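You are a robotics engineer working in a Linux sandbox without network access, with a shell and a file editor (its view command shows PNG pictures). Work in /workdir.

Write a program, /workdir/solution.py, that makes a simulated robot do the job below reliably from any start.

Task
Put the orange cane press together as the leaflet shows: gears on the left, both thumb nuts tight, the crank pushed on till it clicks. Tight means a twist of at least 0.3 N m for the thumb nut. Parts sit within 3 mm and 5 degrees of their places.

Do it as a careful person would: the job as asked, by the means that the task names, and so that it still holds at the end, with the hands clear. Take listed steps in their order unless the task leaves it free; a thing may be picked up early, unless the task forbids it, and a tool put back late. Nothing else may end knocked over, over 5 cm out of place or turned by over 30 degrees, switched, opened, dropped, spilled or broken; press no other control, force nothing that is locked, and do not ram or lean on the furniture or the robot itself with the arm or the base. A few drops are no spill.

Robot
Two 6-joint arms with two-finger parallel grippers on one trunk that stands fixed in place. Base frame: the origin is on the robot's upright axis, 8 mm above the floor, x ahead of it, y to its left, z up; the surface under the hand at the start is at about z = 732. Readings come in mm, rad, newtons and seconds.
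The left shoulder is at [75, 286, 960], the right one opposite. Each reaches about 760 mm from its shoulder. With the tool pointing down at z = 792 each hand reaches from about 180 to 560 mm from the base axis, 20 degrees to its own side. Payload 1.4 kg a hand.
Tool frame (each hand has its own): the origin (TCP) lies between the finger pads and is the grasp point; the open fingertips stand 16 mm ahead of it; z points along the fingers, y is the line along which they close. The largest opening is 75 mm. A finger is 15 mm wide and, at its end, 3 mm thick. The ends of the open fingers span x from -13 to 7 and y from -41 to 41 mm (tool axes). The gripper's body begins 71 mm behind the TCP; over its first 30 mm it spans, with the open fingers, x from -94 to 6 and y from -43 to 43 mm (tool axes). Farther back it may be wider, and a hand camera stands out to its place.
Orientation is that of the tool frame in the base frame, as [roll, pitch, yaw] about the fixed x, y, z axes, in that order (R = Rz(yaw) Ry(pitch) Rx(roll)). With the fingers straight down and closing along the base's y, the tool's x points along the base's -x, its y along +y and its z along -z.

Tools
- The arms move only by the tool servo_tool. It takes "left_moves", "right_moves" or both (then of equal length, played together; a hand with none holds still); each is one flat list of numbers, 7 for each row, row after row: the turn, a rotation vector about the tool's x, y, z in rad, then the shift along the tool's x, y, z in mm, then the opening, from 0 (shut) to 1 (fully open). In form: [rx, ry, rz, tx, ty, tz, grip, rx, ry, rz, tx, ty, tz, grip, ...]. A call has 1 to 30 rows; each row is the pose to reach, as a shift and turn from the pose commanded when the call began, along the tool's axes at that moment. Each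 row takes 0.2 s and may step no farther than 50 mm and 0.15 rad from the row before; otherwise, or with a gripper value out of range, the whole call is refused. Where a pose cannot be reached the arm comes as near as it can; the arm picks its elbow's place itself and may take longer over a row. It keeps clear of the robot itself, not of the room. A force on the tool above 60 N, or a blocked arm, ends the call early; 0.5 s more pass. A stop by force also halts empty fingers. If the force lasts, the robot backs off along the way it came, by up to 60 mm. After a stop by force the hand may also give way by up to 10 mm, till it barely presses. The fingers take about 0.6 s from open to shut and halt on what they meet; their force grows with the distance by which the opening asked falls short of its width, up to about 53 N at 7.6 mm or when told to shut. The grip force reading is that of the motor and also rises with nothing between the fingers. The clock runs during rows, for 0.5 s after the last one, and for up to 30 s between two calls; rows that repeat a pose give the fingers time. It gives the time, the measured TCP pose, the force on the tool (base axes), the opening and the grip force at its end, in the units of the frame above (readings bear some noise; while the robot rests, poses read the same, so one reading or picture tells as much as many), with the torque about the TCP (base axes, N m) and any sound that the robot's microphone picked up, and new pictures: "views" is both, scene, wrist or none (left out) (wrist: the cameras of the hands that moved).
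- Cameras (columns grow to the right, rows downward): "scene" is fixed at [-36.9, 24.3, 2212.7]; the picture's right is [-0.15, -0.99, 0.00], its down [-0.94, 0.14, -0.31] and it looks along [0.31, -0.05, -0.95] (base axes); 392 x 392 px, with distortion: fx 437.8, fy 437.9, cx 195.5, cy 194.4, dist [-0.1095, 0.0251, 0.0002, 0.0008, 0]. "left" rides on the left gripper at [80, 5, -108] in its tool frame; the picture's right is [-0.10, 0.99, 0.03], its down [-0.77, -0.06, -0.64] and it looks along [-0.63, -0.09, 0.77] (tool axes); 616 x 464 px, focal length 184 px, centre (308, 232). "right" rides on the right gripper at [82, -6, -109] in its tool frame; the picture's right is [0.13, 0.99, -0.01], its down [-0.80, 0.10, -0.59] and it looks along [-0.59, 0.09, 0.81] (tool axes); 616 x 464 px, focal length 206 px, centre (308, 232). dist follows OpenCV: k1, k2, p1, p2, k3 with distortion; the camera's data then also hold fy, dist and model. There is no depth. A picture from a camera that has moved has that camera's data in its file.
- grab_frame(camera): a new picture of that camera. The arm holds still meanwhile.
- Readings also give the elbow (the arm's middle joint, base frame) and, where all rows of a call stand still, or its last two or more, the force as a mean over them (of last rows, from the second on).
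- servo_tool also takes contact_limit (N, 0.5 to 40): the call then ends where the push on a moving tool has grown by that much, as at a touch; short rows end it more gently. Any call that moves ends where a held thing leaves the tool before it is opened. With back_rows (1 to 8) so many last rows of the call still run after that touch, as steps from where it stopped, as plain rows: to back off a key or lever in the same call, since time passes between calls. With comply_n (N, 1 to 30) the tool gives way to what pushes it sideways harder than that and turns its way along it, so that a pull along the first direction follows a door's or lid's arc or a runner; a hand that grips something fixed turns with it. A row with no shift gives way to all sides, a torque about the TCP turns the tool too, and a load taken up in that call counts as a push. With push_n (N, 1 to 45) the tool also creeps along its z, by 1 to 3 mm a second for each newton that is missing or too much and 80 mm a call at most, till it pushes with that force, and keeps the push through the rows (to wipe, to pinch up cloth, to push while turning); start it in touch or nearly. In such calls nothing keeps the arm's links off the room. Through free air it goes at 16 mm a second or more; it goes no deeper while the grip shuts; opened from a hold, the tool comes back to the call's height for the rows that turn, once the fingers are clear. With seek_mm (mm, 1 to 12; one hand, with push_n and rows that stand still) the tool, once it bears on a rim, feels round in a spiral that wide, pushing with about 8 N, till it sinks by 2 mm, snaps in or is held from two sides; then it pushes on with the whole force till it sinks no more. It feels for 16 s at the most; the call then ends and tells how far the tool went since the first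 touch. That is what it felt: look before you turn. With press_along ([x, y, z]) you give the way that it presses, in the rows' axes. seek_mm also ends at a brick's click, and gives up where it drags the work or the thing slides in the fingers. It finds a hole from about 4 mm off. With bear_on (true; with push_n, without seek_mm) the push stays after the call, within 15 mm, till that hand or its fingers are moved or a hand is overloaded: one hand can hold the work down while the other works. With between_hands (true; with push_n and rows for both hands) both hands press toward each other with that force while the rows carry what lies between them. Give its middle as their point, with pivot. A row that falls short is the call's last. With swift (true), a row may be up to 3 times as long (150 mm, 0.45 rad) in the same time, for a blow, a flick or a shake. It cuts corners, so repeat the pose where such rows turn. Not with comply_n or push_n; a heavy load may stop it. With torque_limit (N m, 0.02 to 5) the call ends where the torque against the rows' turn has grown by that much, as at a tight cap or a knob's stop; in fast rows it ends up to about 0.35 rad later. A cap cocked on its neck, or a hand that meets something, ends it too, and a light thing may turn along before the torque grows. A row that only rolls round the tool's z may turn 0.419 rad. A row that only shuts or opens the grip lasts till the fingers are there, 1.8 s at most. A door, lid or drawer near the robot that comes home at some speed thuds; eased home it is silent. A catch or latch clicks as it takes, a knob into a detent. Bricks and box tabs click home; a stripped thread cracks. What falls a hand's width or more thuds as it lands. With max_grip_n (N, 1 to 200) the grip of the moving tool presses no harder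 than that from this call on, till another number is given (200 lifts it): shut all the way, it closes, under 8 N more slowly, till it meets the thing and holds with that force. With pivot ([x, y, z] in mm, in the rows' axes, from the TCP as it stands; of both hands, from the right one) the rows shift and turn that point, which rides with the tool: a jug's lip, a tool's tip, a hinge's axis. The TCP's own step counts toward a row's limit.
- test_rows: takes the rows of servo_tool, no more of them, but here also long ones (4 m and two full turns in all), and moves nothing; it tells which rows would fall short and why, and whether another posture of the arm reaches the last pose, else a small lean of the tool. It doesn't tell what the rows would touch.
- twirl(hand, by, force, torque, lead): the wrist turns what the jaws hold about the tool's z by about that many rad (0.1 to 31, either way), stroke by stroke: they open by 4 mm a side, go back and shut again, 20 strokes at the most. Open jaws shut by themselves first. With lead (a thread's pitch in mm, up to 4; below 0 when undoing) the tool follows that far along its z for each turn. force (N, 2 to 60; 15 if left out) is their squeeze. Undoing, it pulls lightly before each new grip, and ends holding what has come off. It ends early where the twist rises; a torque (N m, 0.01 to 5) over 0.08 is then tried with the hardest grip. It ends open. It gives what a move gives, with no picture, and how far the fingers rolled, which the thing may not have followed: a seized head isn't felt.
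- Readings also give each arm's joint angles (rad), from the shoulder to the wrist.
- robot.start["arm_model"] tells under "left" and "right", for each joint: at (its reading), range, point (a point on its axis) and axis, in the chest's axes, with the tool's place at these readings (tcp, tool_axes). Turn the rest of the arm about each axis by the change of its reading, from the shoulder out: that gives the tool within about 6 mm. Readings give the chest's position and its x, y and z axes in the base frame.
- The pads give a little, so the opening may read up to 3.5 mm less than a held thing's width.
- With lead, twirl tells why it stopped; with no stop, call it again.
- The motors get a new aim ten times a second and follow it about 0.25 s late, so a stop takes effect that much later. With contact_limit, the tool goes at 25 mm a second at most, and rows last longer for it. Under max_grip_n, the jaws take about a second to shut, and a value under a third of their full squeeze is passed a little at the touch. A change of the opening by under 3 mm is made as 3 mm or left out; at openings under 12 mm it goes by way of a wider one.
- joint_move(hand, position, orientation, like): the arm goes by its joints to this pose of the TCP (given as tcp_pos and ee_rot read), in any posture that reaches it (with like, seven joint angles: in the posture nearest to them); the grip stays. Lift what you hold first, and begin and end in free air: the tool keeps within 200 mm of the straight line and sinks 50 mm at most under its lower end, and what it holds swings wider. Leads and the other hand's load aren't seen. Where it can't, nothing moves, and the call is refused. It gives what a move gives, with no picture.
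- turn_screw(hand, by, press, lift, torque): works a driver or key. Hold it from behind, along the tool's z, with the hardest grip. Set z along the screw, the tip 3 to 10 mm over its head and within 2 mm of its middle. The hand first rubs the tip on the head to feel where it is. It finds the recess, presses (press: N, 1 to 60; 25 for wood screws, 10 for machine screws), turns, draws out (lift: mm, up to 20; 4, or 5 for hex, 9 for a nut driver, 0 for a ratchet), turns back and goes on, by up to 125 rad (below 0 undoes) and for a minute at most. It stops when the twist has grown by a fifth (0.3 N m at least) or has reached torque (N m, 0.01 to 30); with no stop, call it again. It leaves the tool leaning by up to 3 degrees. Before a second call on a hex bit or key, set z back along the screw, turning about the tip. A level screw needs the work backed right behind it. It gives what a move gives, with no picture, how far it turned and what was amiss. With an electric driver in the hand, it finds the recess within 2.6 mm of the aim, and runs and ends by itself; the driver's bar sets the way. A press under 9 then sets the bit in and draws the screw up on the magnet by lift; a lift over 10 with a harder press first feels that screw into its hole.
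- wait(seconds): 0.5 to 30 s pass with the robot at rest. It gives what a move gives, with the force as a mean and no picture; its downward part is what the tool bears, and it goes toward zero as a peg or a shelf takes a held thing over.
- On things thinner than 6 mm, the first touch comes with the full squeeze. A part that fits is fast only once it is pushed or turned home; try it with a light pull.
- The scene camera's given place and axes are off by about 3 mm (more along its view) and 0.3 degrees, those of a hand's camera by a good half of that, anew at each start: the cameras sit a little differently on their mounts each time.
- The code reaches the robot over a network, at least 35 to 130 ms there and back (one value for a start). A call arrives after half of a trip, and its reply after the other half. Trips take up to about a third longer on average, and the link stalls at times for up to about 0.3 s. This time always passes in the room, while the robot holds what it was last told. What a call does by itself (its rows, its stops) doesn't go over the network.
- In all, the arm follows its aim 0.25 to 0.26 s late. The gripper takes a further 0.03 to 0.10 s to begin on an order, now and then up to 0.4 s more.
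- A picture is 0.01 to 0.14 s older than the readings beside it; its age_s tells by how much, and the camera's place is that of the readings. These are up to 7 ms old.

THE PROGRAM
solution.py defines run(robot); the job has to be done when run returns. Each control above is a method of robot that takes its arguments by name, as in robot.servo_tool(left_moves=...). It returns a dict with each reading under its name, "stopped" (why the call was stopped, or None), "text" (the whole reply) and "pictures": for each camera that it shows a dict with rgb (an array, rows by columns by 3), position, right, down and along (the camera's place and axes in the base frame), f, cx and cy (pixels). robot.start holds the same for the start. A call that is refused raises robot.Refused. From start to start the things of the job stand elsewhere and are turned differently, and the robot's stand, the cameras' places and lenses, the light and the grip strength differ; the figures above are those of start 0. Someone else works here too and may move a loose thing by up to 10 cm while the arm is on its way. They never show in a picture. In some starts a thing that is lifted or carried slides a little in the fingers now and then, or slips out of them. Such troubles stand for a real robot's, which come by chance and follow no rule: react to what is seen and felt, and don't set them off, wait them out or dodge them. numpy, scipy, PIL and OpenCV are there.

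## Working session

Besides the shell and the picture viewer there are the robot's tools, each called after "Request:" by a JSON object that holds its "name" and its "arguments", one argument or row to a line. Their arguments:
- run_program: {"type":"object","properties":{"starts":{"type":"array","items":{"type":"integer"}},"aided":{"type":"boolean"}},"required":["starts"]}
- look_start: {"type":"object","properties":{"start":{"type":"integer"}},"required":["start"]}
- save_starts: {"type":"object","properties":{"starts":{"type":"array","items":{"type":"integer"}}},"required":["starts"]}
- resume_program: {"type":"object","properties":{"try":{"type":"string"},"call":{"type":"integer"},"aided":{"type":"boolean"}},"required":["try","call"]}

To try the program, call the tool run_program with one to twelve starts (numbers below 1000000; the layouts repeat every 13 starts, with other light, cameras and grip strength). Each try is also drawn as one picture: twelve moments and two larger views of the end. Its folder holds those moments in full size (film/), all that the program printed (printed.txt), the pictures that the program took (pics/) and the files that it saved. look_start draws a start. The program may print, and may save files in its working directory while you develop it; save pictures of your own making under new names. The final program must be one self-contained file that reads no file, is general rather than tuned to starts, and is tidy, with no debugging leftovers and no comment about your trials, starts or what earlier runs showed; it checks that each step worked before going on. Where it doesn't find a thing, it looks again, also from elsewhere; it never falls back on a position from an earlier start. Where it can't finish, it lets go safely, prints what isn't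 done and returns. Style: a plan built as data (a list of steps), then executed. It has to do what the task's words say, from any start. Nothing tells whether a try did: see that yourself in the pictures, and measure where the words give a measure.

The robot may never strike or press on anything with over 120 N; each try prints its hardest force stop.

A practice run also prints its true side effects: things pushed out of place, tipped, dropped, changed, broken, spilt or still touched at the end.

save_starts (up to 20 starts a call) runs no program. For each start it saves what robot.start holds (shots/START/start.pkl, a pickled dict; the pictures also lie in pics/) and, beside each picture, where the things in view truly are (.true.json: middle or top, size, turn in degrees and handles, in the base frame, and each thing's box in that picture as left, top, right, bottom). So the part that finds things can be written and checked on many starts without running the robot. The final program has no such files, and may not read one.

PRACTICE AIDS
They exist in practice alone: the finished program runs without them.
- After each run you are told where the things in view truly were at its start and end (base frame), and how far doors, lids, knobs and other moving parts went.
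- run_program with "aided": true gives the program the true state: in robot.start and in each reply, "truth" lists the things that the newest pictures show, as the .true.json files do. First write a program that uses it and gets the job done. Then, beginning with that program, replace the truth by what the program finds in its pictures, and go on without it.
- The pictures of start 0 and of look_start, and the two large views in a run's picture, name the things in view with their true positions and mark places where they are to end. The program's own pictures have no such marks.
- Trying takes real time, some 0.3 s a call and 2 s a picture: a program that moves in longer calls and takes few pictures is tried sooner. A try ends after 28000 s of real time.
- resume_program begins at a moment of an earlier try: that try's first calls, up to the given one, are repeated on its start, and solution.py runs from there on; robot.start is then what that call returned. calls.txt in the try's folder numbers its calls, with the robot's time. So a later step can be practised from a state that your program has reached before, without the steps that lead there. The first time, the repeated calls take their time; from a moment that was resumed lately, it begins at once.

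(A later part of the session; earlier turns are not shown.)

```bash
cd /workdir && cat src/p9_work.py
```

```text
# ------------------------------------------------------------------------------------- the work

SURVEY = ((-15, 340, 1020, 5), (5, 430, 1060, 28), (35, 420, 1060, 25), (55, 350, 1020, 5))
MOST_MOVES, MOST_REFITS = 24, 3
TIGHT, EMPTY = 0.5, 0.9
GROPING = np.array([0.6 * math.sqrt(k) * turn("z", 2.4 * k)[:2, 0] for k in range(36)])


class Worker:
    """Looks, moves and fetches things. `out` lists the hands that are not parked, in the order in which they came."""

    def __init__(self, robot):
        self.robot, self.belief = robot, Filter()
        self.hands = [Hand(robot, side, self.belief) for side in SIDES]
        self.world = World(self.belief, self.hands, robot.start["pictures"]["scene"])
        self.hands[0].partner, self.hands[1].partner = self.hands[::-1]
        self.out, self.surveys = [], 0

    def scene(self):
        return self.world.scene_view(self.robot.grab_frame(camera="scene")["pictures"]["scene"])

    def begin(self):
        """Lifts both arms and swings them aside."""
        for hand in self.hands:
            hand.rest_here()
            lifted, parked = hand.q - (0, 0.35, 0, 0, 0, 0), stance(hand.side, *PARKED)
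            hand.glide([lifted, np.r_[parked[0], lifted[1:]], parked], opening=FULL_OPENING)
            hand.rest_here()

    def look_around(self):
        """Views of the whole table from all cameras, each time from slightly other places."""
        self.park()
        views, change = [self.scene()], (0, 10, -10)[self.surveys % 3] * np.array([1, 0, -1, 0])
        self.surveys += 1
        for hand in self.hands:
            for place in SURVEY + change:
                hand.glide([stance(hand.side, *place)], opening=FULL_OPENING)
                views.insert(1, self.world.hand_view(hand, hand.picture()))
            hand.glide([stance(hand.side, *place) for place in (SURVEY[2], SURVEY[1], PARKED)])
        return views

    def survey(self, extra=()):
        """Finds the frame, and the parts that are not known yet or no longer where they were."""
        world, views = self.world, self.look_around()

        def rating(thing):
            return max(world.observe(view, thing) for view in views) if thing else UNSEEN

        untouched = world.frame is None
        if untouched:
            world.frame = world.discover(views[:1] if self.surveys == 1 else views, FRAME, (np.abs(AREA_X - 480) < 230) & (np.abs(AREA_Y) < 350))
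            if rating(world.frame) < LIKELY:
                world.things, world.frame = [], None
                raise Setback("the frame is not seen")
            world.find_table_top(views)
        else:
            for thing in [thing for thing in [world.frame] + world.loose_things() if rating(thing) < LIKELY and thing.kind.grips]:
                world.forget(thing)
        wanted = ON_THE_TABLE + extra
        for kind in wanted:
            if len(world.find(kind)) < wanted.count(kind):
                thing = world.discover(views, kind, world.table_top * world.trust, kind.rests + kind.falls * (not untouched))
                if thing and rating(thing) < (SURE if kind in extra else UNSEEN):
                    world.forget(thing)
                elif thing:
                    thing.has_fallen = not untouched
            if kind is BLUE and untouched:
                world.find_rest(views)

    def travel(self, hand, q, opening=None):
        route = [hand.q, *Room(self.world, hand, beside=[hand.partner.q]).route(q, hand.width if opening is None else opening)]
        hand.glide(route[1:], opening=opening)
        hand.weigh(route[-2])

    def go(self, hand, tool, opening=None, alone=True):
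        """Takes a hand to a pose by a clear way; if it is to be alone, the other one makes room first."""
        if alone:
            self.park(but=hand)
        self.out += [hand] * (hand not in self.out)
        self.travel(hand, hand.joints(tool), opening)

    def park(self, but=None):
        while self.out not in ([], [but]):
            self.travel(self.out[-1], stance(self.out[-1].side, *PARKED))
            self.out.pop()

    def look(self, hand, subject=None):
        """Takes a picture with a hand's camera and learns from the things near it, but for the subject."""
        world = self.world
        view = world.hand_view(hand, hand.picture())
        hand.forget_views()
        world.take_bearings(view, hand)
        for thing in world.loose_things():
            if thing is not subject and norm(origin(thing.pose() - view.pose())) < 330:
                self.belief.loosen(thing.place, world.lying(thing.place.value, 0.7, 0.02))
                world.observe(view, thing, 0.5)
        return view

    def watch(self, hand, thing, beside=None):
        """Takes a hand to where its camera sees a thing well, alone or beside the other one at these postures."""
        hand.tried.append(best_view(self.world, hand, thing, beside))
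        self.go(hand, hand.tried[-1], FULL_OPENING, not beside)

    def look_at_load(self, thing):
        """Sees how a thing sits in the fingers, as it may have slid."""
        views = [self.look(hand, thing) for hand in self.out[::-1]]
        if not self.world.track(views, thing, twist_spread((0.4, 0.1, 0.4), (0.004, 0.012, 0.004), inv(thing.place.value))):
            raise Setback(f"the {thing.kind.name} is not seen in the fingers")

    def make_sure(self, hand, thing, tool):
        """Looks whether a thing is still at its place. Gives a tool pose at the thing, set right by that look."""
        world, grip = self.world, inv(thing.pose()) @ tool
        if world.confirm(self.look(hand, thing), thing) < LIKELY:
            world.trust[around(thing.pose(), 30)] *= 0.6
            world.forget(thing)
            raise Setback(f"the {thing.kind.name} is gone")
        if np.abs(difference(thing.pose() @ grip, tool) / tolerance(15, 15, 15, 14)).max() > 1:
            raise Setback(f"the {thing.kind.name} is not where it was")
        return thing.pose() @ grip

    def drag(self, thing, hand, tool, way):
        """Moves a thing that cannot be gripped where it lies, with the fingertips on top of it."""
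        hand.tried.append(tool)
        self.go(hand, raised(tool, 40 * Z), 0)
        tool = self.make_sure(hand, thing, tool)
        hand.feel(between(hand.pose(), tool, 4))
        hand.rub(np.vstack([[tool] * 3, between(tool, raised(tool, way), 5)]), 5)
        hand.slide(raised(tool, way + 50 * Z))
        place = raised(thing.place.value, way)
        self.belief.reset(thing.place, place, self.world.lying(place, 10, 0.2))
        self.world.confirm(self.look(hand, thing), thing)

    def seize(self, hand, thing, tool, way, grip, width):
        """Comes down a way to a tool pose at a thing and shuts the fingers on it."""
        opening = opening_for(width)
        hand.glide(hand.line(hand.pose(), raised(tool, 40 * unit(way)), raised(tool, 5 * Z)), 12, opening)
        hand.settle(raised(tool, 4 * Z), tolerance(1.5, 1.5, 4, 2), tries=4)
        hand.settle(tool, tolerance(2, 2, 1.3, 2.5), tries=4)
        arrived = np.abs(difference(hand.pose(), tool) / tolerance(6, 6, 4, 7)).max() < 1
        if arrived:
            hand.grip(0)
        if not max(EMPTY, width - 3.5) < hand.width < width + 1.5:
            hand.grip(opening)
            hand.slide(raised(tool, way))
            raise Setback(f"the fingers {'missed' if arrived else 'did not get to'} the {thing.kind.name}")
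        place = twist(untwist(inv(hand.pose()) @ tool) * (1, 0, 1, 0, 1, 0)) @ inv(grip)
        self.world.hand_over(thing, hand, place, twist_spread((2.5, 0.7, 2.5), (0.015, 0.02, 0.015), inv(place)))
        hand.bear(thing.kind.weight, apply(place, [thing.kind.balance])[0])

    def pick(self, thing, planner):
        """Takes a thing from the table."""
        choice = planner.best_grip(thing, self.out[:1])
        if choice is None:
            return self.drag(thing, *planner.best_pull(thing))
        hand, tool, grip, width = choice
        hand.tried.append(tool)
        above = raised(tool, way_out(tool))
        self.go(hand, above, FULL_OPENING if Room(self.world, hand).crowding(above, 0 * Z, FULL_OPENING) < 0.5 else opening_for(width))
        self.seize(hand, thing, self.make_sure(hand, thing, tool), way_out(tool), grip, width)
        thing.home, thing.grip = thing.pose(), inv(thing.place.value)
        hand.slide(raised(hand.pose(), way_out(tool)))

    def lay(self, hand, thing, spot, pose):
        """Lowers the held thing to a pose below it, by touch, and lets it drop onto the spot."""
        world = self.world
        hand.feel(between(hand.pose(), pose @ inv(thing.place.value), 2))
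        place = shift(*origin(thing.pose() - pose)[:2]) @ inv(world.table.pose()) @ spot
        hand.release(20)
        world.hand_over(thing, world.table, place, world.lying(place, 3, 0.08))
        hand.slide(raised(hand.pose(), way_out(hand.pose())))

    def set_down(self, hand, thing, spot, tool):
        pose, corners = tool @ thing.place.value, self.world.scale * thing.kind.shape.corners
        pose = shift(z=apply(spot, corners)[:, 2].min() - apply(pose, corners)[:, 2].min()) @ pose
        self.go(hand, raised(pose, 45 * Z) @ inv(thing.place.value))
        self.look_at_load(thing)
        hand.feel(between(hand.pose(), raised(pose, 10 * Z) @ inv(thing.place.value), 4))
        if hand.settle(raised(pose, 7 * Z), tolerance(4, 4, 4, 1.5), thing.place.value, tries=3) > 2.5:
            self.world.trust[around(spot, 30)] *= 0.9
            hand.slide(raised(hand.pose(), 30 * Z))
            raise Setback("something lies in the way")
        self.lay(hand, thing, spot, pose)

    def put_back(self, thing):
        """Lays the held thing where it was taken from."""
        thing.place.value = inv(thing.grip)
        self.go(thing.carrier, raised(thing.home, way_out(thing.home @ thing.grip)) @ thing.grip)
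        self.lay(thing.carrier, thing, thing.home, thing.home)

    def enter(self, hand, thing, step, release):
        """Brings the held thing into the mouth of its seat; if it meets the rim, tries a little aside.

        Gives its poses on the way in, by the way that is left.
        """
        world, mouth = self.world, step.entry

        def on_way(left, aside=0.0):
            way = max(left - step.drops[release], 0) * step.direction + aside
            return world.frame.pose() @ world.sized(raised(step.releases[release], way))

        tools = np.array([on_way(left) for left in (0, step.entry, step.entry + step.hover)]) @ inv(thing.place.value)
        hand.tried.append(tools[0])
        self.go(hand, tools[-1])
        with contextlib.suppress(Setback):
            margins = np.array([15 * Z, 20 * SIDES[hand.side] * Y, -50 * tools[0, :3, 2]])
            self.watch(hand.partner, thing, list(hand.joints(raised(tools[:, None], margins).reshape(-1, 4, 4))))
        self.look_at_load(thing)
        for aside in step.play * GROPING[:step.tries] @ [X, np.cross(X, step.direction)]:
            hand.slide(*(on_way(mouth + spare, aside) @ inv(thing.place.value) for spare in (12, 9)))
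            axes = world.frame.pose()[:3, :3]
            turns, tangent = hand.arc(axes @ step.direction, thing.place.value)
            axes += np.outer(tangent - axes @ step.direction, step.direction)
            for _ in range(3):
                self.look_at_load(thing)
                before = thing.pose()
                miss = hand.settle(raised(on_way(mouth, aside), 7 * tangent), step.aim, thing.place.value, axes)
                if miss < 1 and norm(origin(thing.pose() - before)) < 6:
                    break
            for beyond in (0, 6):
                hand.swing(turns * (step.entry - step.probe - beyond - self.way_left(thing, step)))
                depth = step.entry - self.way_left(thing, step)
                if depth > 0.7 * step.probe:
                    return on_way
            mouth = step.entry - np.clip(depth - 3, -2.5, 2.5)
        hand.slide(on_way(step.entry + step.hover) @ inv(thing.place.value))
        raise Setback(f"the {thing.kind.name} did not find its way in")

    def way_left(self, thing, step):
        """How far a thing is from its seat along the way in, going by its foremost corner."""
        world, corners = self.world, thing.kind.shape.corners
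        now = apply(world.sized(inv(world.frame.pose()) @ thing.pose(), -1), corners)
        return (now @ step.direction).min() - (apply(step.seat, corners) @ step.direction).min()

    def let_go(self, hand, thing, pose):
        hand.release(12)

    def shove_home(self, hand, thing, pose):
        """Lets the pan go on its near stop; the fingertip outside it shoves it off, so that it drops between the stops."""
        frame = self.world.frame.pose()
        hand.settle(pose, tolerance(1.2, 0.5, 1.2, (0.6, 2, 0.5)), thing.place.value, frame)
        start = hand.pose()
        hand.release(12)
        tips = np.sort(apply(inv(frame) @ start, box(3, hand.width / 2, [2 * PAD]))[:, 0])
        goal = raised(start, frame[:3, :3] @ (0.4 + 1.2 * thing.refits - PAN_EDGE * self.world.scale - tips[1], 0, 3))
        for short in (9, 3, 0):
            hand.settle(raised(goal, -short * frame[:3, 0]), tolerance(0.6 + short / 4, 0.8, 2, 1.5), axes=frame, tries=4)
        hand.glide(hand.line(goal, raised(goal, 3 * Z - 6 * frame[:3, 0])), 12, hand.width + 12)

    def leave(self, hand, thing, step, way):
        self.world.hand_over(thing, self.world.frame, self.world.sized(step.seat), twist_spread(1.5, 0.03))
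        hand.slide(raised(hand.pose(), way))

    def lower_in(self, hand, thing, step, release):
        """Lowers the held thing into its seat and lets it go. It is lined up anew at each stop and where it snags."""
        drop, grip = step.drops[release], inv(thing.place.value)
        way, left_at = (step.entry + step.hover - drop) * Z, inv(step.seat) @ shift(step.shove, 0, -drop) @ step.releases[release]
        thing.last_hold = hand, self.world.sized(left_at) @ grip, way, grip, hand.width
        on_way, stops, snags = self.enter(hand, thing, step, release), [*step.stops, drop], 0
        while snags < 3:
            hand.feel(between(hand.pose(), on_way(stops[0]) @ inv(thing.place.value), 3))
            left = self.way_left(thing, step) + 2
            if left > stops[0] + 8:
                snags, stops[-1] = snags + 1, step.drops.max()
            else:
                left = stops.pop(0)
                if not stops:
                    step.let_go(self, hand, thing, on_way(drop))
                    return self.leave(hand, thing, step, way)
            with contextlib.suppress(Setback):
                self.look_at_load(thing)
            hand.settle(on_way(left), tolerance(0.8, 0.7, 2.5, 1.0), thing.place.value, self.world.frame.pose(), 5)
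        hand.slide(on_way(step.entry + step.hover) @ inv(thing.place.value))
        raise Setback(f"the {thing.kind.name} did not go in")

    def push_on(self, hand, thing, step, release):
        """Slides the held crank onto its shaft and pushes ever harder till it clicks.

        A light pull tries it; then light pushes bring the roller back to the middle of its play.
        """
        def left_after(*forces):
            for force in forces:
                hand.push(force * inwards, hub)
            return self.way_left(thing, step)

        on_way, clicks = self.enter(hand, thing, step, release), hand.clicks
        inwards, hub = -self.world.frame.pose()[:3, :3] @ step.direction, thing.place.value
        for force, (x, z) in zip(range(3, 60, 3), np.vstack([0 * GROPING[:6], 6 * GROPING])):
            if hand.clicks == clicks and (force < 10 or self.way_left(thing, step) < 6):
                hand.push(force * inwards, hub @ shift(x, 0, z))
        innermost, pulled = left_after(10, 4, 0), left_after(-3, -4)
        if hand.clicks == clicks or pulled > 11:
            hand.feel(between(hand.pose(), on_way(step.entry + step.hover) @ inv(hub), 4))
            if self.way_left(thing, step) > step.entry:
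                raise Setback(f"the {thing.kind.name} did not click")
        for force in np.arange(1.2, 6, 0.2):
            if left_after(force, 0) < innermost + 0.6 * ROLLER_PLAY:
                break
        thing.fitted = True
        hand.release(12)
        self.leave(hand, thing, step, -50 * hand.pose()[:3, 2])

    def take_out(self, thing):
        """Takes a thing out of the frame as it was put in. Tells whether the fingers can get at it."""
        hand, approach, way, grip, width = thing.last_hold
        tool = thing.pose() @ approach
        if np.isinf(Room(self.world, hand, thing).crowding(tool, way, width + 6)):
            return False
        self.go(hand, raised(tool, way), opening_for(width))
        self.look(hand)
        self.seize(hand, thing, thing.pose() @ approach, way, grip, width)
        hand.slide(raised(tool, way))
        return True

    def inspect(self, thing, step):
        """Looks for a thing on the way to its seat, from ever more sides if in doubt. Tells whether it is seen to sit amiss."""
        world, seat, errors = self.world, self.world.sized(step.seat), []
        places = raised(seat, np.arange(0, step.entry, 7)[:, None] * step.direction)
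        for count, hand in enumerate(2 * sorted(self.hands, key=lambda hand: hand not in self.out[:1]), 1):
            with contextlib.suppress(Setback):
                self.watch(hand, thing)
                if world.locate([self.look(hand, thing)], thing, places, lambda _: twist_spread((1.5, 1.5, 2.5), 0.04)) >= LIKELY:
                    errors.append(difference(thing.place.value, seat))
            seen = 2 * len(errors) >= count
            if seen and count >= step.looks and np.abs(np.median(errors, 0) / step.within).max() < 1:
                return False
        if seen:
            thing.place.value = displaced(seat, np.median(errors, 0))
        else:
            self.survey((thing.kind,))
            if len(world.find(thing.kind)) > ON_THE_TABLE.count(thing.kind):
                world.forget(thing)
                raise Setback(f"the {thing.kind.name} has fallen out")
        return seen

    def check_seat(self, thing, step):
        """Makes sure that a thing has come to its seat. If not, it is taken out again."""
        if self.inspect(thing, step) and thing.refits < MOST_REFITS:
            thing.refits += 1
            if self.take_out(thing):
                raise Setback(f"the {thing.kind.name} did not sit right")
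        self.world.hand_over(thing, self.world.frame, self.world.sized(step.seat), twist_spread(0.5, 0.01))
        thing.fitted = True

    def screw_down(self, nut, step):
        """Turns a nut down its stud, stroke by stroke, till it sits on the plate and has twice not yielded to the twist."""
        world, seat = self.world, self.world.sized(step.seat)
        hand, stroke = best_stroke(world, world.frame.pose() @ seat, nut)
        world.hand_over(nut, world.frame, raised(seat, THREAD_LENGTH * Z), twist_spread((0.4, 0.4, 4), (0.01, 0.01, 0.2)))
        hand.tried.append(nut.pose() @ stroke[0])
        self.go(hand, raised(hand.tried[-1], way_out(hand.tried[-1], 35)), opening_for(NUT_WIDTH))
        stops = misses = 0
        for _ in range(round(4 * math.pi * THREAD_LENGTH / THREAD_PITCH / STROKE_STEP / (len(stroke) - 1))):
            self.belief.loosen(nut.place, twist_spread((0, 0, 1), (0, 0, 0.1)))
            misses += world.observe(self.look(hand, nut), nut) < LIKELY
            height = max(0, (nut.place.value - seat)[2, 3])
            if stops > 1 or misses > 3:
                break
            tools = world.frame.pose() @ raised(seat, height * Z) @ stroke
            hand.slide(tools[0])
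            if hand.settle(tools[0], tolerance(2, 2, 1.5, 3), tries=6) > 3:
                break
            hand.grip(0)
            gripped = abs(hand.width - NUT_WIDTH * world.scale) < 4
            stopped = gripped and not hand.rub(tools[1:], 5 * (height > 6), torque_limit=TIGHT)
            hand.grip(opening_for(NUT_WIDTH))
            path = hand.joints(tools)
            gone = norm(path - hand.q).argmin()
            stops, misses = stops + 1 if stopped and gone * STROKE_STEP < 35 * DEG else 0, misses + 2 * (not gripped)
            hand.glide(path[gone::-1], 50)
        hand.slide(raised(hand.pose(), way_out(hand.pose(), 35)))
        nut.fitted = stops > 1 and height < 3
        if not nut.fitted:
            self.inspect(nut, step)
            raise Setback("the nut did not go down tight")

    def advance(self, step, planner):
        """Does the next thing that the step needs. Tells whether the step is done."""
        world = self.world
        parts = [thing for thing in world.find(step.kind) if not thing.fitted]
        if not parts:
            raise Setback(f"no {step.kind.name} is seen")
        thing = min(parts, key=lambda part: (part.carrier is world.table, norm(origin(part.pose() - world.frame.pose()))))
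        if thing.carrier is world.table:
            self.pick(thing, planner)
        elif thing.carrier is world.frame:
            step.finish(self, thing, step)
        else:
            try:
                self.look_at_load(thing)
                release, spot = planner.best_place(thing)
            except Setback:
                self.put_back(thing)
                raise
            if spot is None:
                step.fit(self, thing.carrier, thing, step, release)
            else:
                self.set_down(thing.carrier, thing, *spot)
        return thing.fitted

    def held_things(self):
        return [thing for thing in self.world.things if thing.carrier in self.hands]

    def take_stock(self, step, in_doubt):
        """Looks for what has slipped from the fingers, and over the table if in doubt or if no part for the step is known."""
        world, seat = self.world, self.world.sized(step.seat)
        for thing in self.held_things():
            if thing.carrier.opening or thing.carrier.width <= EMPTY:
                thing.carrier.release(12)
                if thing.last_hold and norm(origin(world.frame.pose() @ seat - thing.pose())[:2]) < 30:
                    world.hand_over(thing, world.frame, seat, twist_spread(1.5, 0.03))
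                    self.inspect(thing, step)
                else:
                    world.forget(thing)
                    self.survey()
        if (in_doubt and not self.held_things()) or all(thing.fitted for thing in world.find(step.kind)):
            self.survey()

    def carry_out(self, step):
        planner, in_a_row = None, 0
        for hand in self.hands:
            hand.tried.clear()
        for _ in range(MOST_MOVES):
            try:
                self.take_stock(step, in_a_row % 3 == 2)
                planner = planner or Planner(self.world, step)
                if self.advance(step, planner):
                    return True
                in_a_row = 0
            except (Setback, self.robot.Refused) as setback:
                in_a_row += 1
                print(f"{step.title}: {setback}")
        for thing in self.held_things():
            with contextlib.suppress(Setback, self.robot.Refused):
                self.put_back(thing)
        return False


# ------------------------------------------------------------------------------------- the plan

@dataclass(eq=False)
class Step:
    """One part to fit. It comes to its `seat` in the frame against `direction`, and meets its guides `entry` before.

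    It is lined up there within `aim`, held in one of the `attitudes`, and let go one of the `drops` short of the seat.
    """
    title: str
    kind: Kind
    seat: np.ndarray
    attitudes: np.ndarray
    entry: float
    aim: np.ndarray
    play: float
    hover: float = 38
    drops: tuple = (0,)
    direction: tuple = (0, 0, 1)
    stops: tuple = ()
    shove: float = 0
    within: tuple = tuple(tolerance(4, 4, 5, 7))
    looks: int = 1
    probe: float = 8
    tries: int = 12
    fit: callable = Worker.lower_in
    let_go: callable = Worker.let_go
    finish: callable = Worker.check_seat

    def __post_init__(self):
        self.direction = np.array(self.direction, float)
        which, self.drops = grid(np.arange(len(self.attitudes)), self.drops)
        self.releases = raised(self.seat @ self.attitudes[which], self.drops[:, None] * self.direction)


EITHER_WAY = turn("z", np.array([0, math.pi]))
FAR_EDGE_UP = np.vstack([shift(-PAN_EDGE - 6) @ turn("y", -tilt * DEG) @ shift(PAN_EDGE) @ EITHER_WAY for tilt in (25, 30, 35, 40)])


def bearing_steps(kind, height, drops):
    return [Step(f"{side} {kind.name}", kind, shift(0, -SIDES[side] * CHEEK_Y, height), EITHER_WAY, POST_TOP - height,
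                 tolerance(0.9, 0.45, 3.5, (1.8, 1.8, 1.0)), 1.0, drops=drops) for side in SIDES]


def roller_step(kind, height):
    return Step(kind.name, kind, shift(z=height), turn("y", ANY_TURN), POST_TOP + 22 - height, tolerance(2.5, 1.5, 5, 1.5), 2.0, 30, (1, 5), stops=(30,))


def nut_step(side):
    seat = shift(SIDES[side] * STUD_X, -SIDES[side] * CHEEK_Y, POST_TOP + PLATE_THICKNESS)
    return Step(f"{side} thumb nut", NUT, seat, turn("z", ANY_TURN), STUD_TOP - seat[2, 3], tolerance(0.4, 0.4, 3.5, (1.5, 1.5, 8)), 0.8, 25,
                (THREAD_LENGTH,), finish=Worker.screw_down)


PLAN = [
    Step("juice pan", PAN, shift(z=BASE_TOP), FAR_EDGE_UP, POST_TOP - BASE_TOP - 9, tolerance(3.0, 1.2, 5, 1.5), 2.0, 25,
         (7,), stops=(60, 16), shove=16, within=tolerance(3.5, 1.3, 2, (4, 2.2, 4)), looks=2, probe=14, let_go=Worker.shove_home),
    *bearing_steps(BRASS, SLOT_FOOT, (24, 32, 40, 48, 56, 64)),
    roller_step(GREEN, GREEN_AXIS),
    *bearing_steps(WHITE, GREEN_AXIS, (0, 8, 16, 24)),
    roller_step(BLUE, BLUE_AXIS),
    *bearing_steps(BLACK, BLUE_AXIS, (8, 14)),
    Step("top plate", PLATE, shift(z=POST_TOP), EITHER_WAY, STUD_TOP - POST_TOP, tolerance(0.55, 0.55, 3, (1.3, 1.3, 0.4)), 1.2, 25),
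    *map(nut_step, SIDES),
    Step("crank", CRANK, shift(0, 18 - BLUE_END, BLUE_AXIS + 2), turn("y", np.arange(-90, 91, 15) * DEG), 18,
         tolerance(0.4, 3.5, 0.4, (1.2, 5, 1.2)), 1.0, 25, direction=(0, -1, 0), probe=15, tries=36, fit=Worker.push_on),
]


def run(robot):
    worker = Worker(robot)
    with contextlib.suppress(Setback, robot.Refused):
        worker.begin()
    undone = list(itertools.dropwhile(worker.carry_out, PLAN))
    with contextlib.suppress(Setback, robot.Refused):
        worker.park()
    print("Not done: " + ", ".join(step.title for step in undone) if undone else "The press is put together.")
```

```bash
cd /workdir && cat src/p7_hand.py src/p4_things.py
```

```text
# ------------------------------------------------------------------------------- moving a hand

FULL_OPENING = 75
LIGHT_TOUCH = 11
MOST_BEND = 0.475
LEVERS = np.array([450, 450, 350, 250, 200, 130])
STIFFNESS = 1000 * np.array([80, 80, 80, 10, 10, 10])
ROWS_LATE = np.array([0.3, 0.3, 0.3, 1, 1, 1])
USUAL_DRAG = DEG * np.array([[-0.45, -1.25, -0.9, -0.72, -0.6, -0.6], [0.36, 1.15, 1.1, 0.65, 0.52, 0.52]])
SCATTER, LAST_SCATTER = DEG * np.array([[0.05, 0.08, 0.1, 0.07, 0.05, 0.05], [0, 0.05, 0.4, 0.1, 0.05, 0]])
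JOINT_SETS = np.array(list(itertools.product((0.0, 1.0), repeat=6)))[1:]


class Setback(Exception):
    """Something did not go as meant; the step goes on from how things are now."""


def tolerance(x, y, z, degrees):
    return np.r_[x, y, z, np.ones(3) * degrees * DEG]


def paced(waypoints, mm):
    """Rows along joint waypoints that start and end gently, about `mm` apart."""
    q = np.array(waypoints)
    along = np.r_[0, np.cumsum(norm(np.diff(q, axis=0) * LEVERS))]
    at = along[-1] * (1 - np.cos(np.linspace(0, math.pi, math.ceil(along[-1] / mm) + 2)[1:])) / 2
    return np.stack([np.interp(at, along, joint) for joint in q.T], 1)


def subdivided(side, q, longest):
    """The rows after the first, cut up where they are more than so many plain rows long, and the pieces of each."""
    T = forward(side, q)
    steps = difference(T[1:], T[:-1])
    pieces = 1 + (np.maximum(norm(steps[:, :3]) / 45, norm(steps[:, 3:]) / 0.14) / longest).astype(int)
    return np.vstack([np.linspace(a, b, n + 1)[1:] for a, b, n in zip(q, q[1:], pieces)]), pieces


class Hand(Arm):
    """Drives an arm. A joint stirs only once its aim leads by its drag (backwards, forwards).

    That drag and the `weight` of the load, which hangs at `load_point` in the tool frame, are learnt.
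    Tool poses that were `tried` in a step are shunned for the rest of it.
    """

    def __init__(self, robot, side, belief):
        super().__init__(side, belief, robot.start, robot.start["pictures"][side])
        self.robot, self.aim, self.opening = robot, self.q, self.width
        self.drag, self.clicks = USUAL_DRAG.copy(), 0
        self.tried = []
        self.bear(0.0)

    def bear(self, weight, point=(0, 0, 0)):
        self.weight, self.weight_variance, self.load_point = weight, (0.5 * weight)**2, shift(*point)

    def picture(self):
        return self.robot.grab_frame(camera=self.side)["pictures"][self.side]

    def rest_here(self):
        """Sets the aim to where the arm is, so that it is known again. An elbow that is stretched out is bent a little."""
        short = max(STRETCHED + 0.2 - self.q[2], 0)
        self.aim = self.q + short * np.array([0, -0.6, 1, -0.4, 0, 0])
        T = forward(self.side, self.aim)
        with contextlib.suppress(self.robot.Refused):
            self.take(self.robot.joint_move(hand=self.side, position=origin(T).tolist(), like=np.insert(self.aim, 2, 0).tolist(),
                                            orientation=Rotation.from_matrix(T[:3, :3]).as_euler("xyz").tolist()))

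    def play(self, aims, openings=None, **limits):
        """Plays rows of joint aims and openings in mm. Tells whether they ran through without meeting a limit."""
        aims = np.clip(aims, np.maximum(JOINT_LOW, (-9, -9, STRETCHED + 0.15, -9, -9, -9)), JOINT_HIGH)
        aims, pieces = subdivided(self.side, np.vstack([self.aim, aims]), 1 if limits else 3)
        openings = np.repeat(np.clip(self.opening if openings is None else openings, 0 * pieces, FULL_OPENING), pieces)
        for first in range(0, len(aims), 30):
            chunk, grip = aims[first:first + 30], openings[first:first + 30]
            rows = untwist(inv(forward(self.side, self.aim)) @ forward(self.side, chunk))
            moves = np.c_[rows[:, 3:], rows[:, :3], grip / FULL_OPENING].ravel().tolist()
            reply = self.robot.servo_tool(**{self.side + "_moves": moves}, **(limits or {"swift": True}))
            self.take(reply)
            self.aim, self.opening = chunk[-1], grip[-1]
            self.clicks += bool(re.search("heard.*(snap|click)", reply["text"]))
            if reply["stopped"] or "out of reach" in reply["text"]:
                self.partner.take(reply)
                self.partner.rest_here()
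                self.rest_here()
                if self.opening and "left the tool" in reply["text"]:
                    done = first + norm(chunk - self.q).argmin()
                    return self.play(aims[done:], openings[done:], **limits)
                if limits:
                    return False
                raise Setback(f"the {self.side} arm stopped short: {reply['stopped'] or 'out of reach'}")
        return True

    def bend(self, q, force, point):
        """The lead of the aims at which a point that rides with the tool exerts a force."""
        return force @ jacobian(self.side, q, point)[:3] / STIFFNESS

    def band(self, q):
        """The leads between which the joints stick. Their drag grows as the arm reaches out."""
        growth = 1 + np.array([0, 0.5, 0.3, 0.45, 0, 0]) * (gravity_load(q)[1] - 0.95)
        return self.drag * growth + self.bend(q, self.weight * Z, self.load_point)

    def lead(self, q, direction=0.0):
        """How far the aims should lead for joints that move this way (-1 to 1)."""
        back, forth = self.band(q)
        return (back + forth) / 2 + 0.46 * (forth - back) * direction

    def grip(self, opening):
        self.play([self.q + self.lead(self.q)] * 3, opening)

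    def release(self, spare):
        """Opens the fingers by that much, and takes the aims back just as the load goes."""
        laden = self.q + self.lead(self.q)
        self.bear(0.0)
        self.play([laden] + [self.q + self.lead(self.q)] * 3, self.width + spare)

    def aims(self, path):
        steps = np.diff([self.q, *path, path[-1]], axis=0)
        leads = [self.lead(q, np.tanh(step / (0.005 * DEG))) for q, step in zip(path, steps)]
        return path + leads + ROWS_LATE * np.vstack([(steps[:-2] + steps[1:-1]) / 2, np.zeros(6)])

    def glide(self, waypoints, mm=35, opening=None):
        self.drag = (self.drag + USUAL_DRAG) / 2
        self.play(self.aims(paced([self.q, *waypoints], mm)), opening)

    def weigh(self, before):
        """Learns the weight of the load from how the joints trail after a move through free air."""
        moved = np.abs(self.q - before) > DEG
        surplus = (self.aim - self.q - self.lead(self.q, 1.08 * np.sign(self.q - before)))[moved]
        slope = self.bend(self.q, Z, self.load_point)[moved]
        self.weight_variance /= 1 + self.weight_variance * slope @ slope / (0.3 * DEG)**2
        self.weight += self.weight_variance * slope @ surplus / (0.3 * DEG)**2

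    def line(self, *poses):
        """Joint waypoints for straight ways between tool poses."""
        return list(self.joints(np.vstack([between(A, B, 8) for A, B in zip(poses, poses[1:])])))

    def slide(self, *poses, mm=12):
        self.glide(self.line(self.pose(), *poses), mm)

    def feel(self, poses):
        """Follows tool poses row by row, but stops at a light touch."""
        return self.play(self.aims(self.joints(np.array(poses))), contact_limit=LIGHT_TOUCH)

    def rub(self, poses, press, **limits):
        """Follows tool poses while the fingertips press down."""
        path = self.joints(np.vstack([poses, poses[-1:]]))
        return self.play(self.aims(path) + [self.bend(q, -press * Z, shift(z=PAD)) for q in path], **limits)

    def push(self, force, point):
        """Exerts a force, and no torque, at a point that rides with the tool."""
        way = np.linalg.solve(jacobian(self.side, self.q, point), np.r_[force, 0, 0, 0])
        bend = self.bend(self.q, force, point)
        self.play([self.q + self.lead(self.q, np.tanh(600 * way)) + bend / max(1, np.abs(bend).max() / MOST_BEND)] * 3)

    def arc(self, direction, point):
        """The one of the two shoulder joints that moves a point most nearly this way, as joint turns and way for each mm."""
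        motion = jacobian(self.side, self.q, point)[:3, :2].T
        joint = np.abs(unit(motion) @ direction).argmax()
        return np.eye(6)[joint] / (motion[joint] @ direction), motion[joint] / (motion[joint] @ direction)

    def swing(self, turns):
        """Turns joints slowly while the others stick, which is the truest move the arm can make."""
        return self.play(self.aims(np.linspace(self.q, self.q + turns, 9)[1:]), contact_limit=LIGHT_TOUCH)

    def pulse(self, turns):
        """Turns some joints a little by a short push past their drag."""
        q, direction = self.q, np.sign(turns)
        which, yielding = ((direction > 0).astype(int), np.arange(6)), np.array([0.6, 1.3, 1.2, 0.8, 0.5, 0.5])
        push = q + np.where(direction, self.band(q)[which] + turns / yielding, self.lead(q))
        self.play([push, push, q + turns + self.lead(q)])
        gone = (self.q - q) * direction
        missing = (np.abs(turns) - gone) / yielding * np.where(gone > 0.04 * DEG, 0.6, 1.0)
        self.drag[which] += direction * np.clip(missing, -0.4 * DEG, 0.3 * DEG)

    def settle(self, goal, within, point=np.eye(4), axes=np.eye(4), tries=8):
        """Brings a frame that rides with the tool to a goal, within a tolerance along the given axes."""
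        weigh, drag = np.kron(np.eye(2), inv(axes[:3, :3])) / within[:, None], self.drag.copy()
        for left in range(tries, -1, -1):
            error = weigh @ difference(goal, self.pose() @ point)
            miss = np.abs(error).max()
            if miss < 1 or not left:
                self.drag = self.drag if miss < 2 else (self.drag + 2 * drag) / 3
                return miss
            J = weigh @ jacobian(self.side, self.q, point)
            used = J.T * JOINT_SETS[:, :, None]
            turns = np.linalg.solve(used @ used.swapaxes(1, 2) + spread(0.15 * norm(J.T)), used @ error[:, None])[..., 0]
            scatter = JOINT_SETS * norm(J.T) * np.hypot(SCATTER + LAST_SCATTER / left**2, 0.15 * turns)
            self.pulse(np.clip(turns[np.hypot(norm(turns @ J.T - error), norm(scatter)).argmin()], -2 * DEG, 2 * DEG))
# ----------------------------------------------------------------------------- kinds of things

PAD = 8
LEANS = np.arange(-55, 56, 5) * DEG
ALL_ROUND = np.r_[LEANS, np.arange(60, 301, 10) * DEG]
ANY_TURN = np.arange(0, 360, 15) * DEG


def grips(point, closing, width, leans=LEANS, cost=0.0, half=(0, 0, 0)):
    """(tool pose, width, cost) for each lean about the y of `closing`, with the camera on either side.

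    The middle of the pads lies at the point, or by `half` out from it towards the hand.
    """
    poses = closing @ turn("y", leans) @ POINTING_DOWN
    poses = shift(*(point - poses[:, :3, 2] * half).T) @ poses @ shift(z=-PAD)
    return [(T @ turn("z", flip), width, cost) for T in poses for flip in (0, math.pi)]


ALONG_Y, ALONG_X = np.eye(4), turn("z", math.pi / 2)


@dataclass(eq=False)
class Kind:
    """`bulk` is the shape to keep clear of and `period` the range of turns on the table that look different.

    `rests` are the usual ways to lie there and `falls` the others. Let go within `tip` of one, the thing drops into it.
    It can be gripped as if it were turned by any of the `turns`: being round, or since the fingers square it up.
    """
    name: str
    shape: Shape
    grips: list = ()
    bulk: Shape = None
    period: float = math.pi
    rests: tuple = (np.eye(4),)
    falls: tuple = ()
    tip: float = 0.0
    turns: tuple = (0,)
    turn_cost: float = 12.0
    scaled: bool = True
    weight: float = 0.2
    balance: tuple = (0, 0, 10)

    def __post_init__(self):
        self.bulk = self.bulk or self.shape


def bearing_kind(name, colour, weight, height, cradle_up, cradle_down):
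    middle = np.array([0, 0, height / 2])
    holds = (grips(middle, ALONG_Y, 25, ALL_ROUND, 0.3, (10, 0, max(height / 2 - 10.5, 2.5)))
             + grips(middle, ALONG_Y, 25, ALL_ROUND, 0.0, (5, 0, max(height / 2 - 16, 0.5)))
             + grips(middle, ALONG_X, 40, ALL_ROUND, 2.0, (0, 0, max(height / 2 - 14, 1.5))))
    falls = [shift(z=12.5) @ turn("x", side * math.pi / 2) @ shift(*-middle) for side in (1, -1)]
    falls += [shift(z=20) @ turn("y", side * math.pi / 2) @ shift(*-middle) for side in (1, -1)]
    falls += [shift(z=height) @ turn("y", math.pi)] * (cradle_up != cradle_down)
    return Kind(name, bearing_shape(colour, height, cradle_up, cradle_down), holds, dark_shape(6, box(20, 12.5, (0, height))),
                falls=tuple(falls), tip=0.5 * math.atan2(25, height), turns=np.arange(-28, 29, 14) * DEG, weight=weight)


def roller_kind(colour, end):
    holds = [grip for roll in (-15, -8, 0, 8, 15) for y, cost in ((-14, 0.8), (6, 0.0), (24, 0.5)) for grip in
             grips((0, y, 0), turn("y", roll * DEG) @ ALONG_X, 44, LEANS[1::2], cost + (roll / 10)**2, abs(roll) / 6)]
    holds += grips((0, 80.5, 0), ALONG_Y, 12, LEANS[1::2], 6.0, 16.5)
    bulk = dark_shape(8, *(lathe([(a, r), (b, r)], "y", sides=8) for a, b, r in ((-44, 44, 23), (-end, 75, 6.5), (74, 87, 27))))
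    return Kind(colour + " gear roller", Shape(roller_solids(colour, end), 3), holds, bulk, 2 * math.pi,
                (shift(z=REST_AXIS),), (shift(z=23.5),), weight=4.8, balance=(0, 6, 0))


def pan_kind():
    holds = [grip for side in (-1, 1) for along in (-15, 0, 15) for grip in
             grips((side * 54, along, 16.5), ALONG_X, 2, cost=abs(along) / 40) + grips((along, side * 46, 16.5), ALONG_Y, 2, cost=abs(along) / 40)]
    return Kind("juice pan", pan_shape(), holds, weight=1.6)


def plate_kind():
    holds = [grip for y in (-13, 0, 13) for grip in grips((0, y, 19.5), ALONG_X, 15.5, cost=abs(y) / 8)]
    return Kind("top plate", plate_shape(), holds + grips((0, 0, 20.5), ALONG_Y, 43, cost=1.0), weight=2.0)


def nut_kind():
    holds = grips((0, 0, 9.5), ALONG_Y, NUT_WIDTH, ALL_ROUND, half=(1, 0, 3.5))
    falls = (shift(z=NUT_HEIGHT) @ turn("y", math.pi), *(shift(-side * 10, 0, NUT_WIDTH / 2) @ turn("y", side * math.pi / 2) for side in (1, -1)))
    return Kind("thumb nut", nut_shape(), holds, falls=falls, tip=22 * DEG, turns=ANY_TURN[:12], turn_cost=0.0)


def crank_kind():
    holds = [grip for z, cost in ((-23, 0.0), (-30, 0.8), (-45, 2.5)) for grip in grips((0, -24, z), ALONG_Y, 8, np.arange(0, 360, 7.5) * DEG, cost)]
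    rests = tuple(shift(z=12) @ turn("y", side * math.pi / 2) for side in (1, -1))
    return Kind("crank", crank_shape(), holds, None, 2 * math.pi, rests, weight=1.5, balance=(0, -28, -36))


FRAME = Kind("frame", frame_shape())
LEAFLET = Kind("leaflet", Shape([("print", prism([(-95, 0), (53, 265), (96, 0)], "y", (-210, 210)))], 8), scaled=False)
REST = Kind("roller rest", Shape(rest_solids(), 3), scaled=False)
GREEN, BLUE = roller_kind("green", GREEN_END), roller_kind("blue", BLUE_END)
PAN, PLATE, NUT, CRANK = pan_kind(), plate_kind(), nut_kind(), crank_kind()
BRASS = bearing_kind("brass bearing", "yellow", 1.0, BRASS_HEIGHT, 1, 0)
WHITE = bearing_kind("white bearing", "white", 0.5, WHITE_HEIGHT, 1, 1)
BLACK = bearing_kind("black bearing", "dark", 0.4, BLACK_HEIGHT, 0, 1)
ON_THE_TABLE = (NUT, NUT, PLATE, GREEN, BLUE, PAN, BLACK, BLACK, CRANK, BRASS, BRASS, WHITE, WHITE)
```

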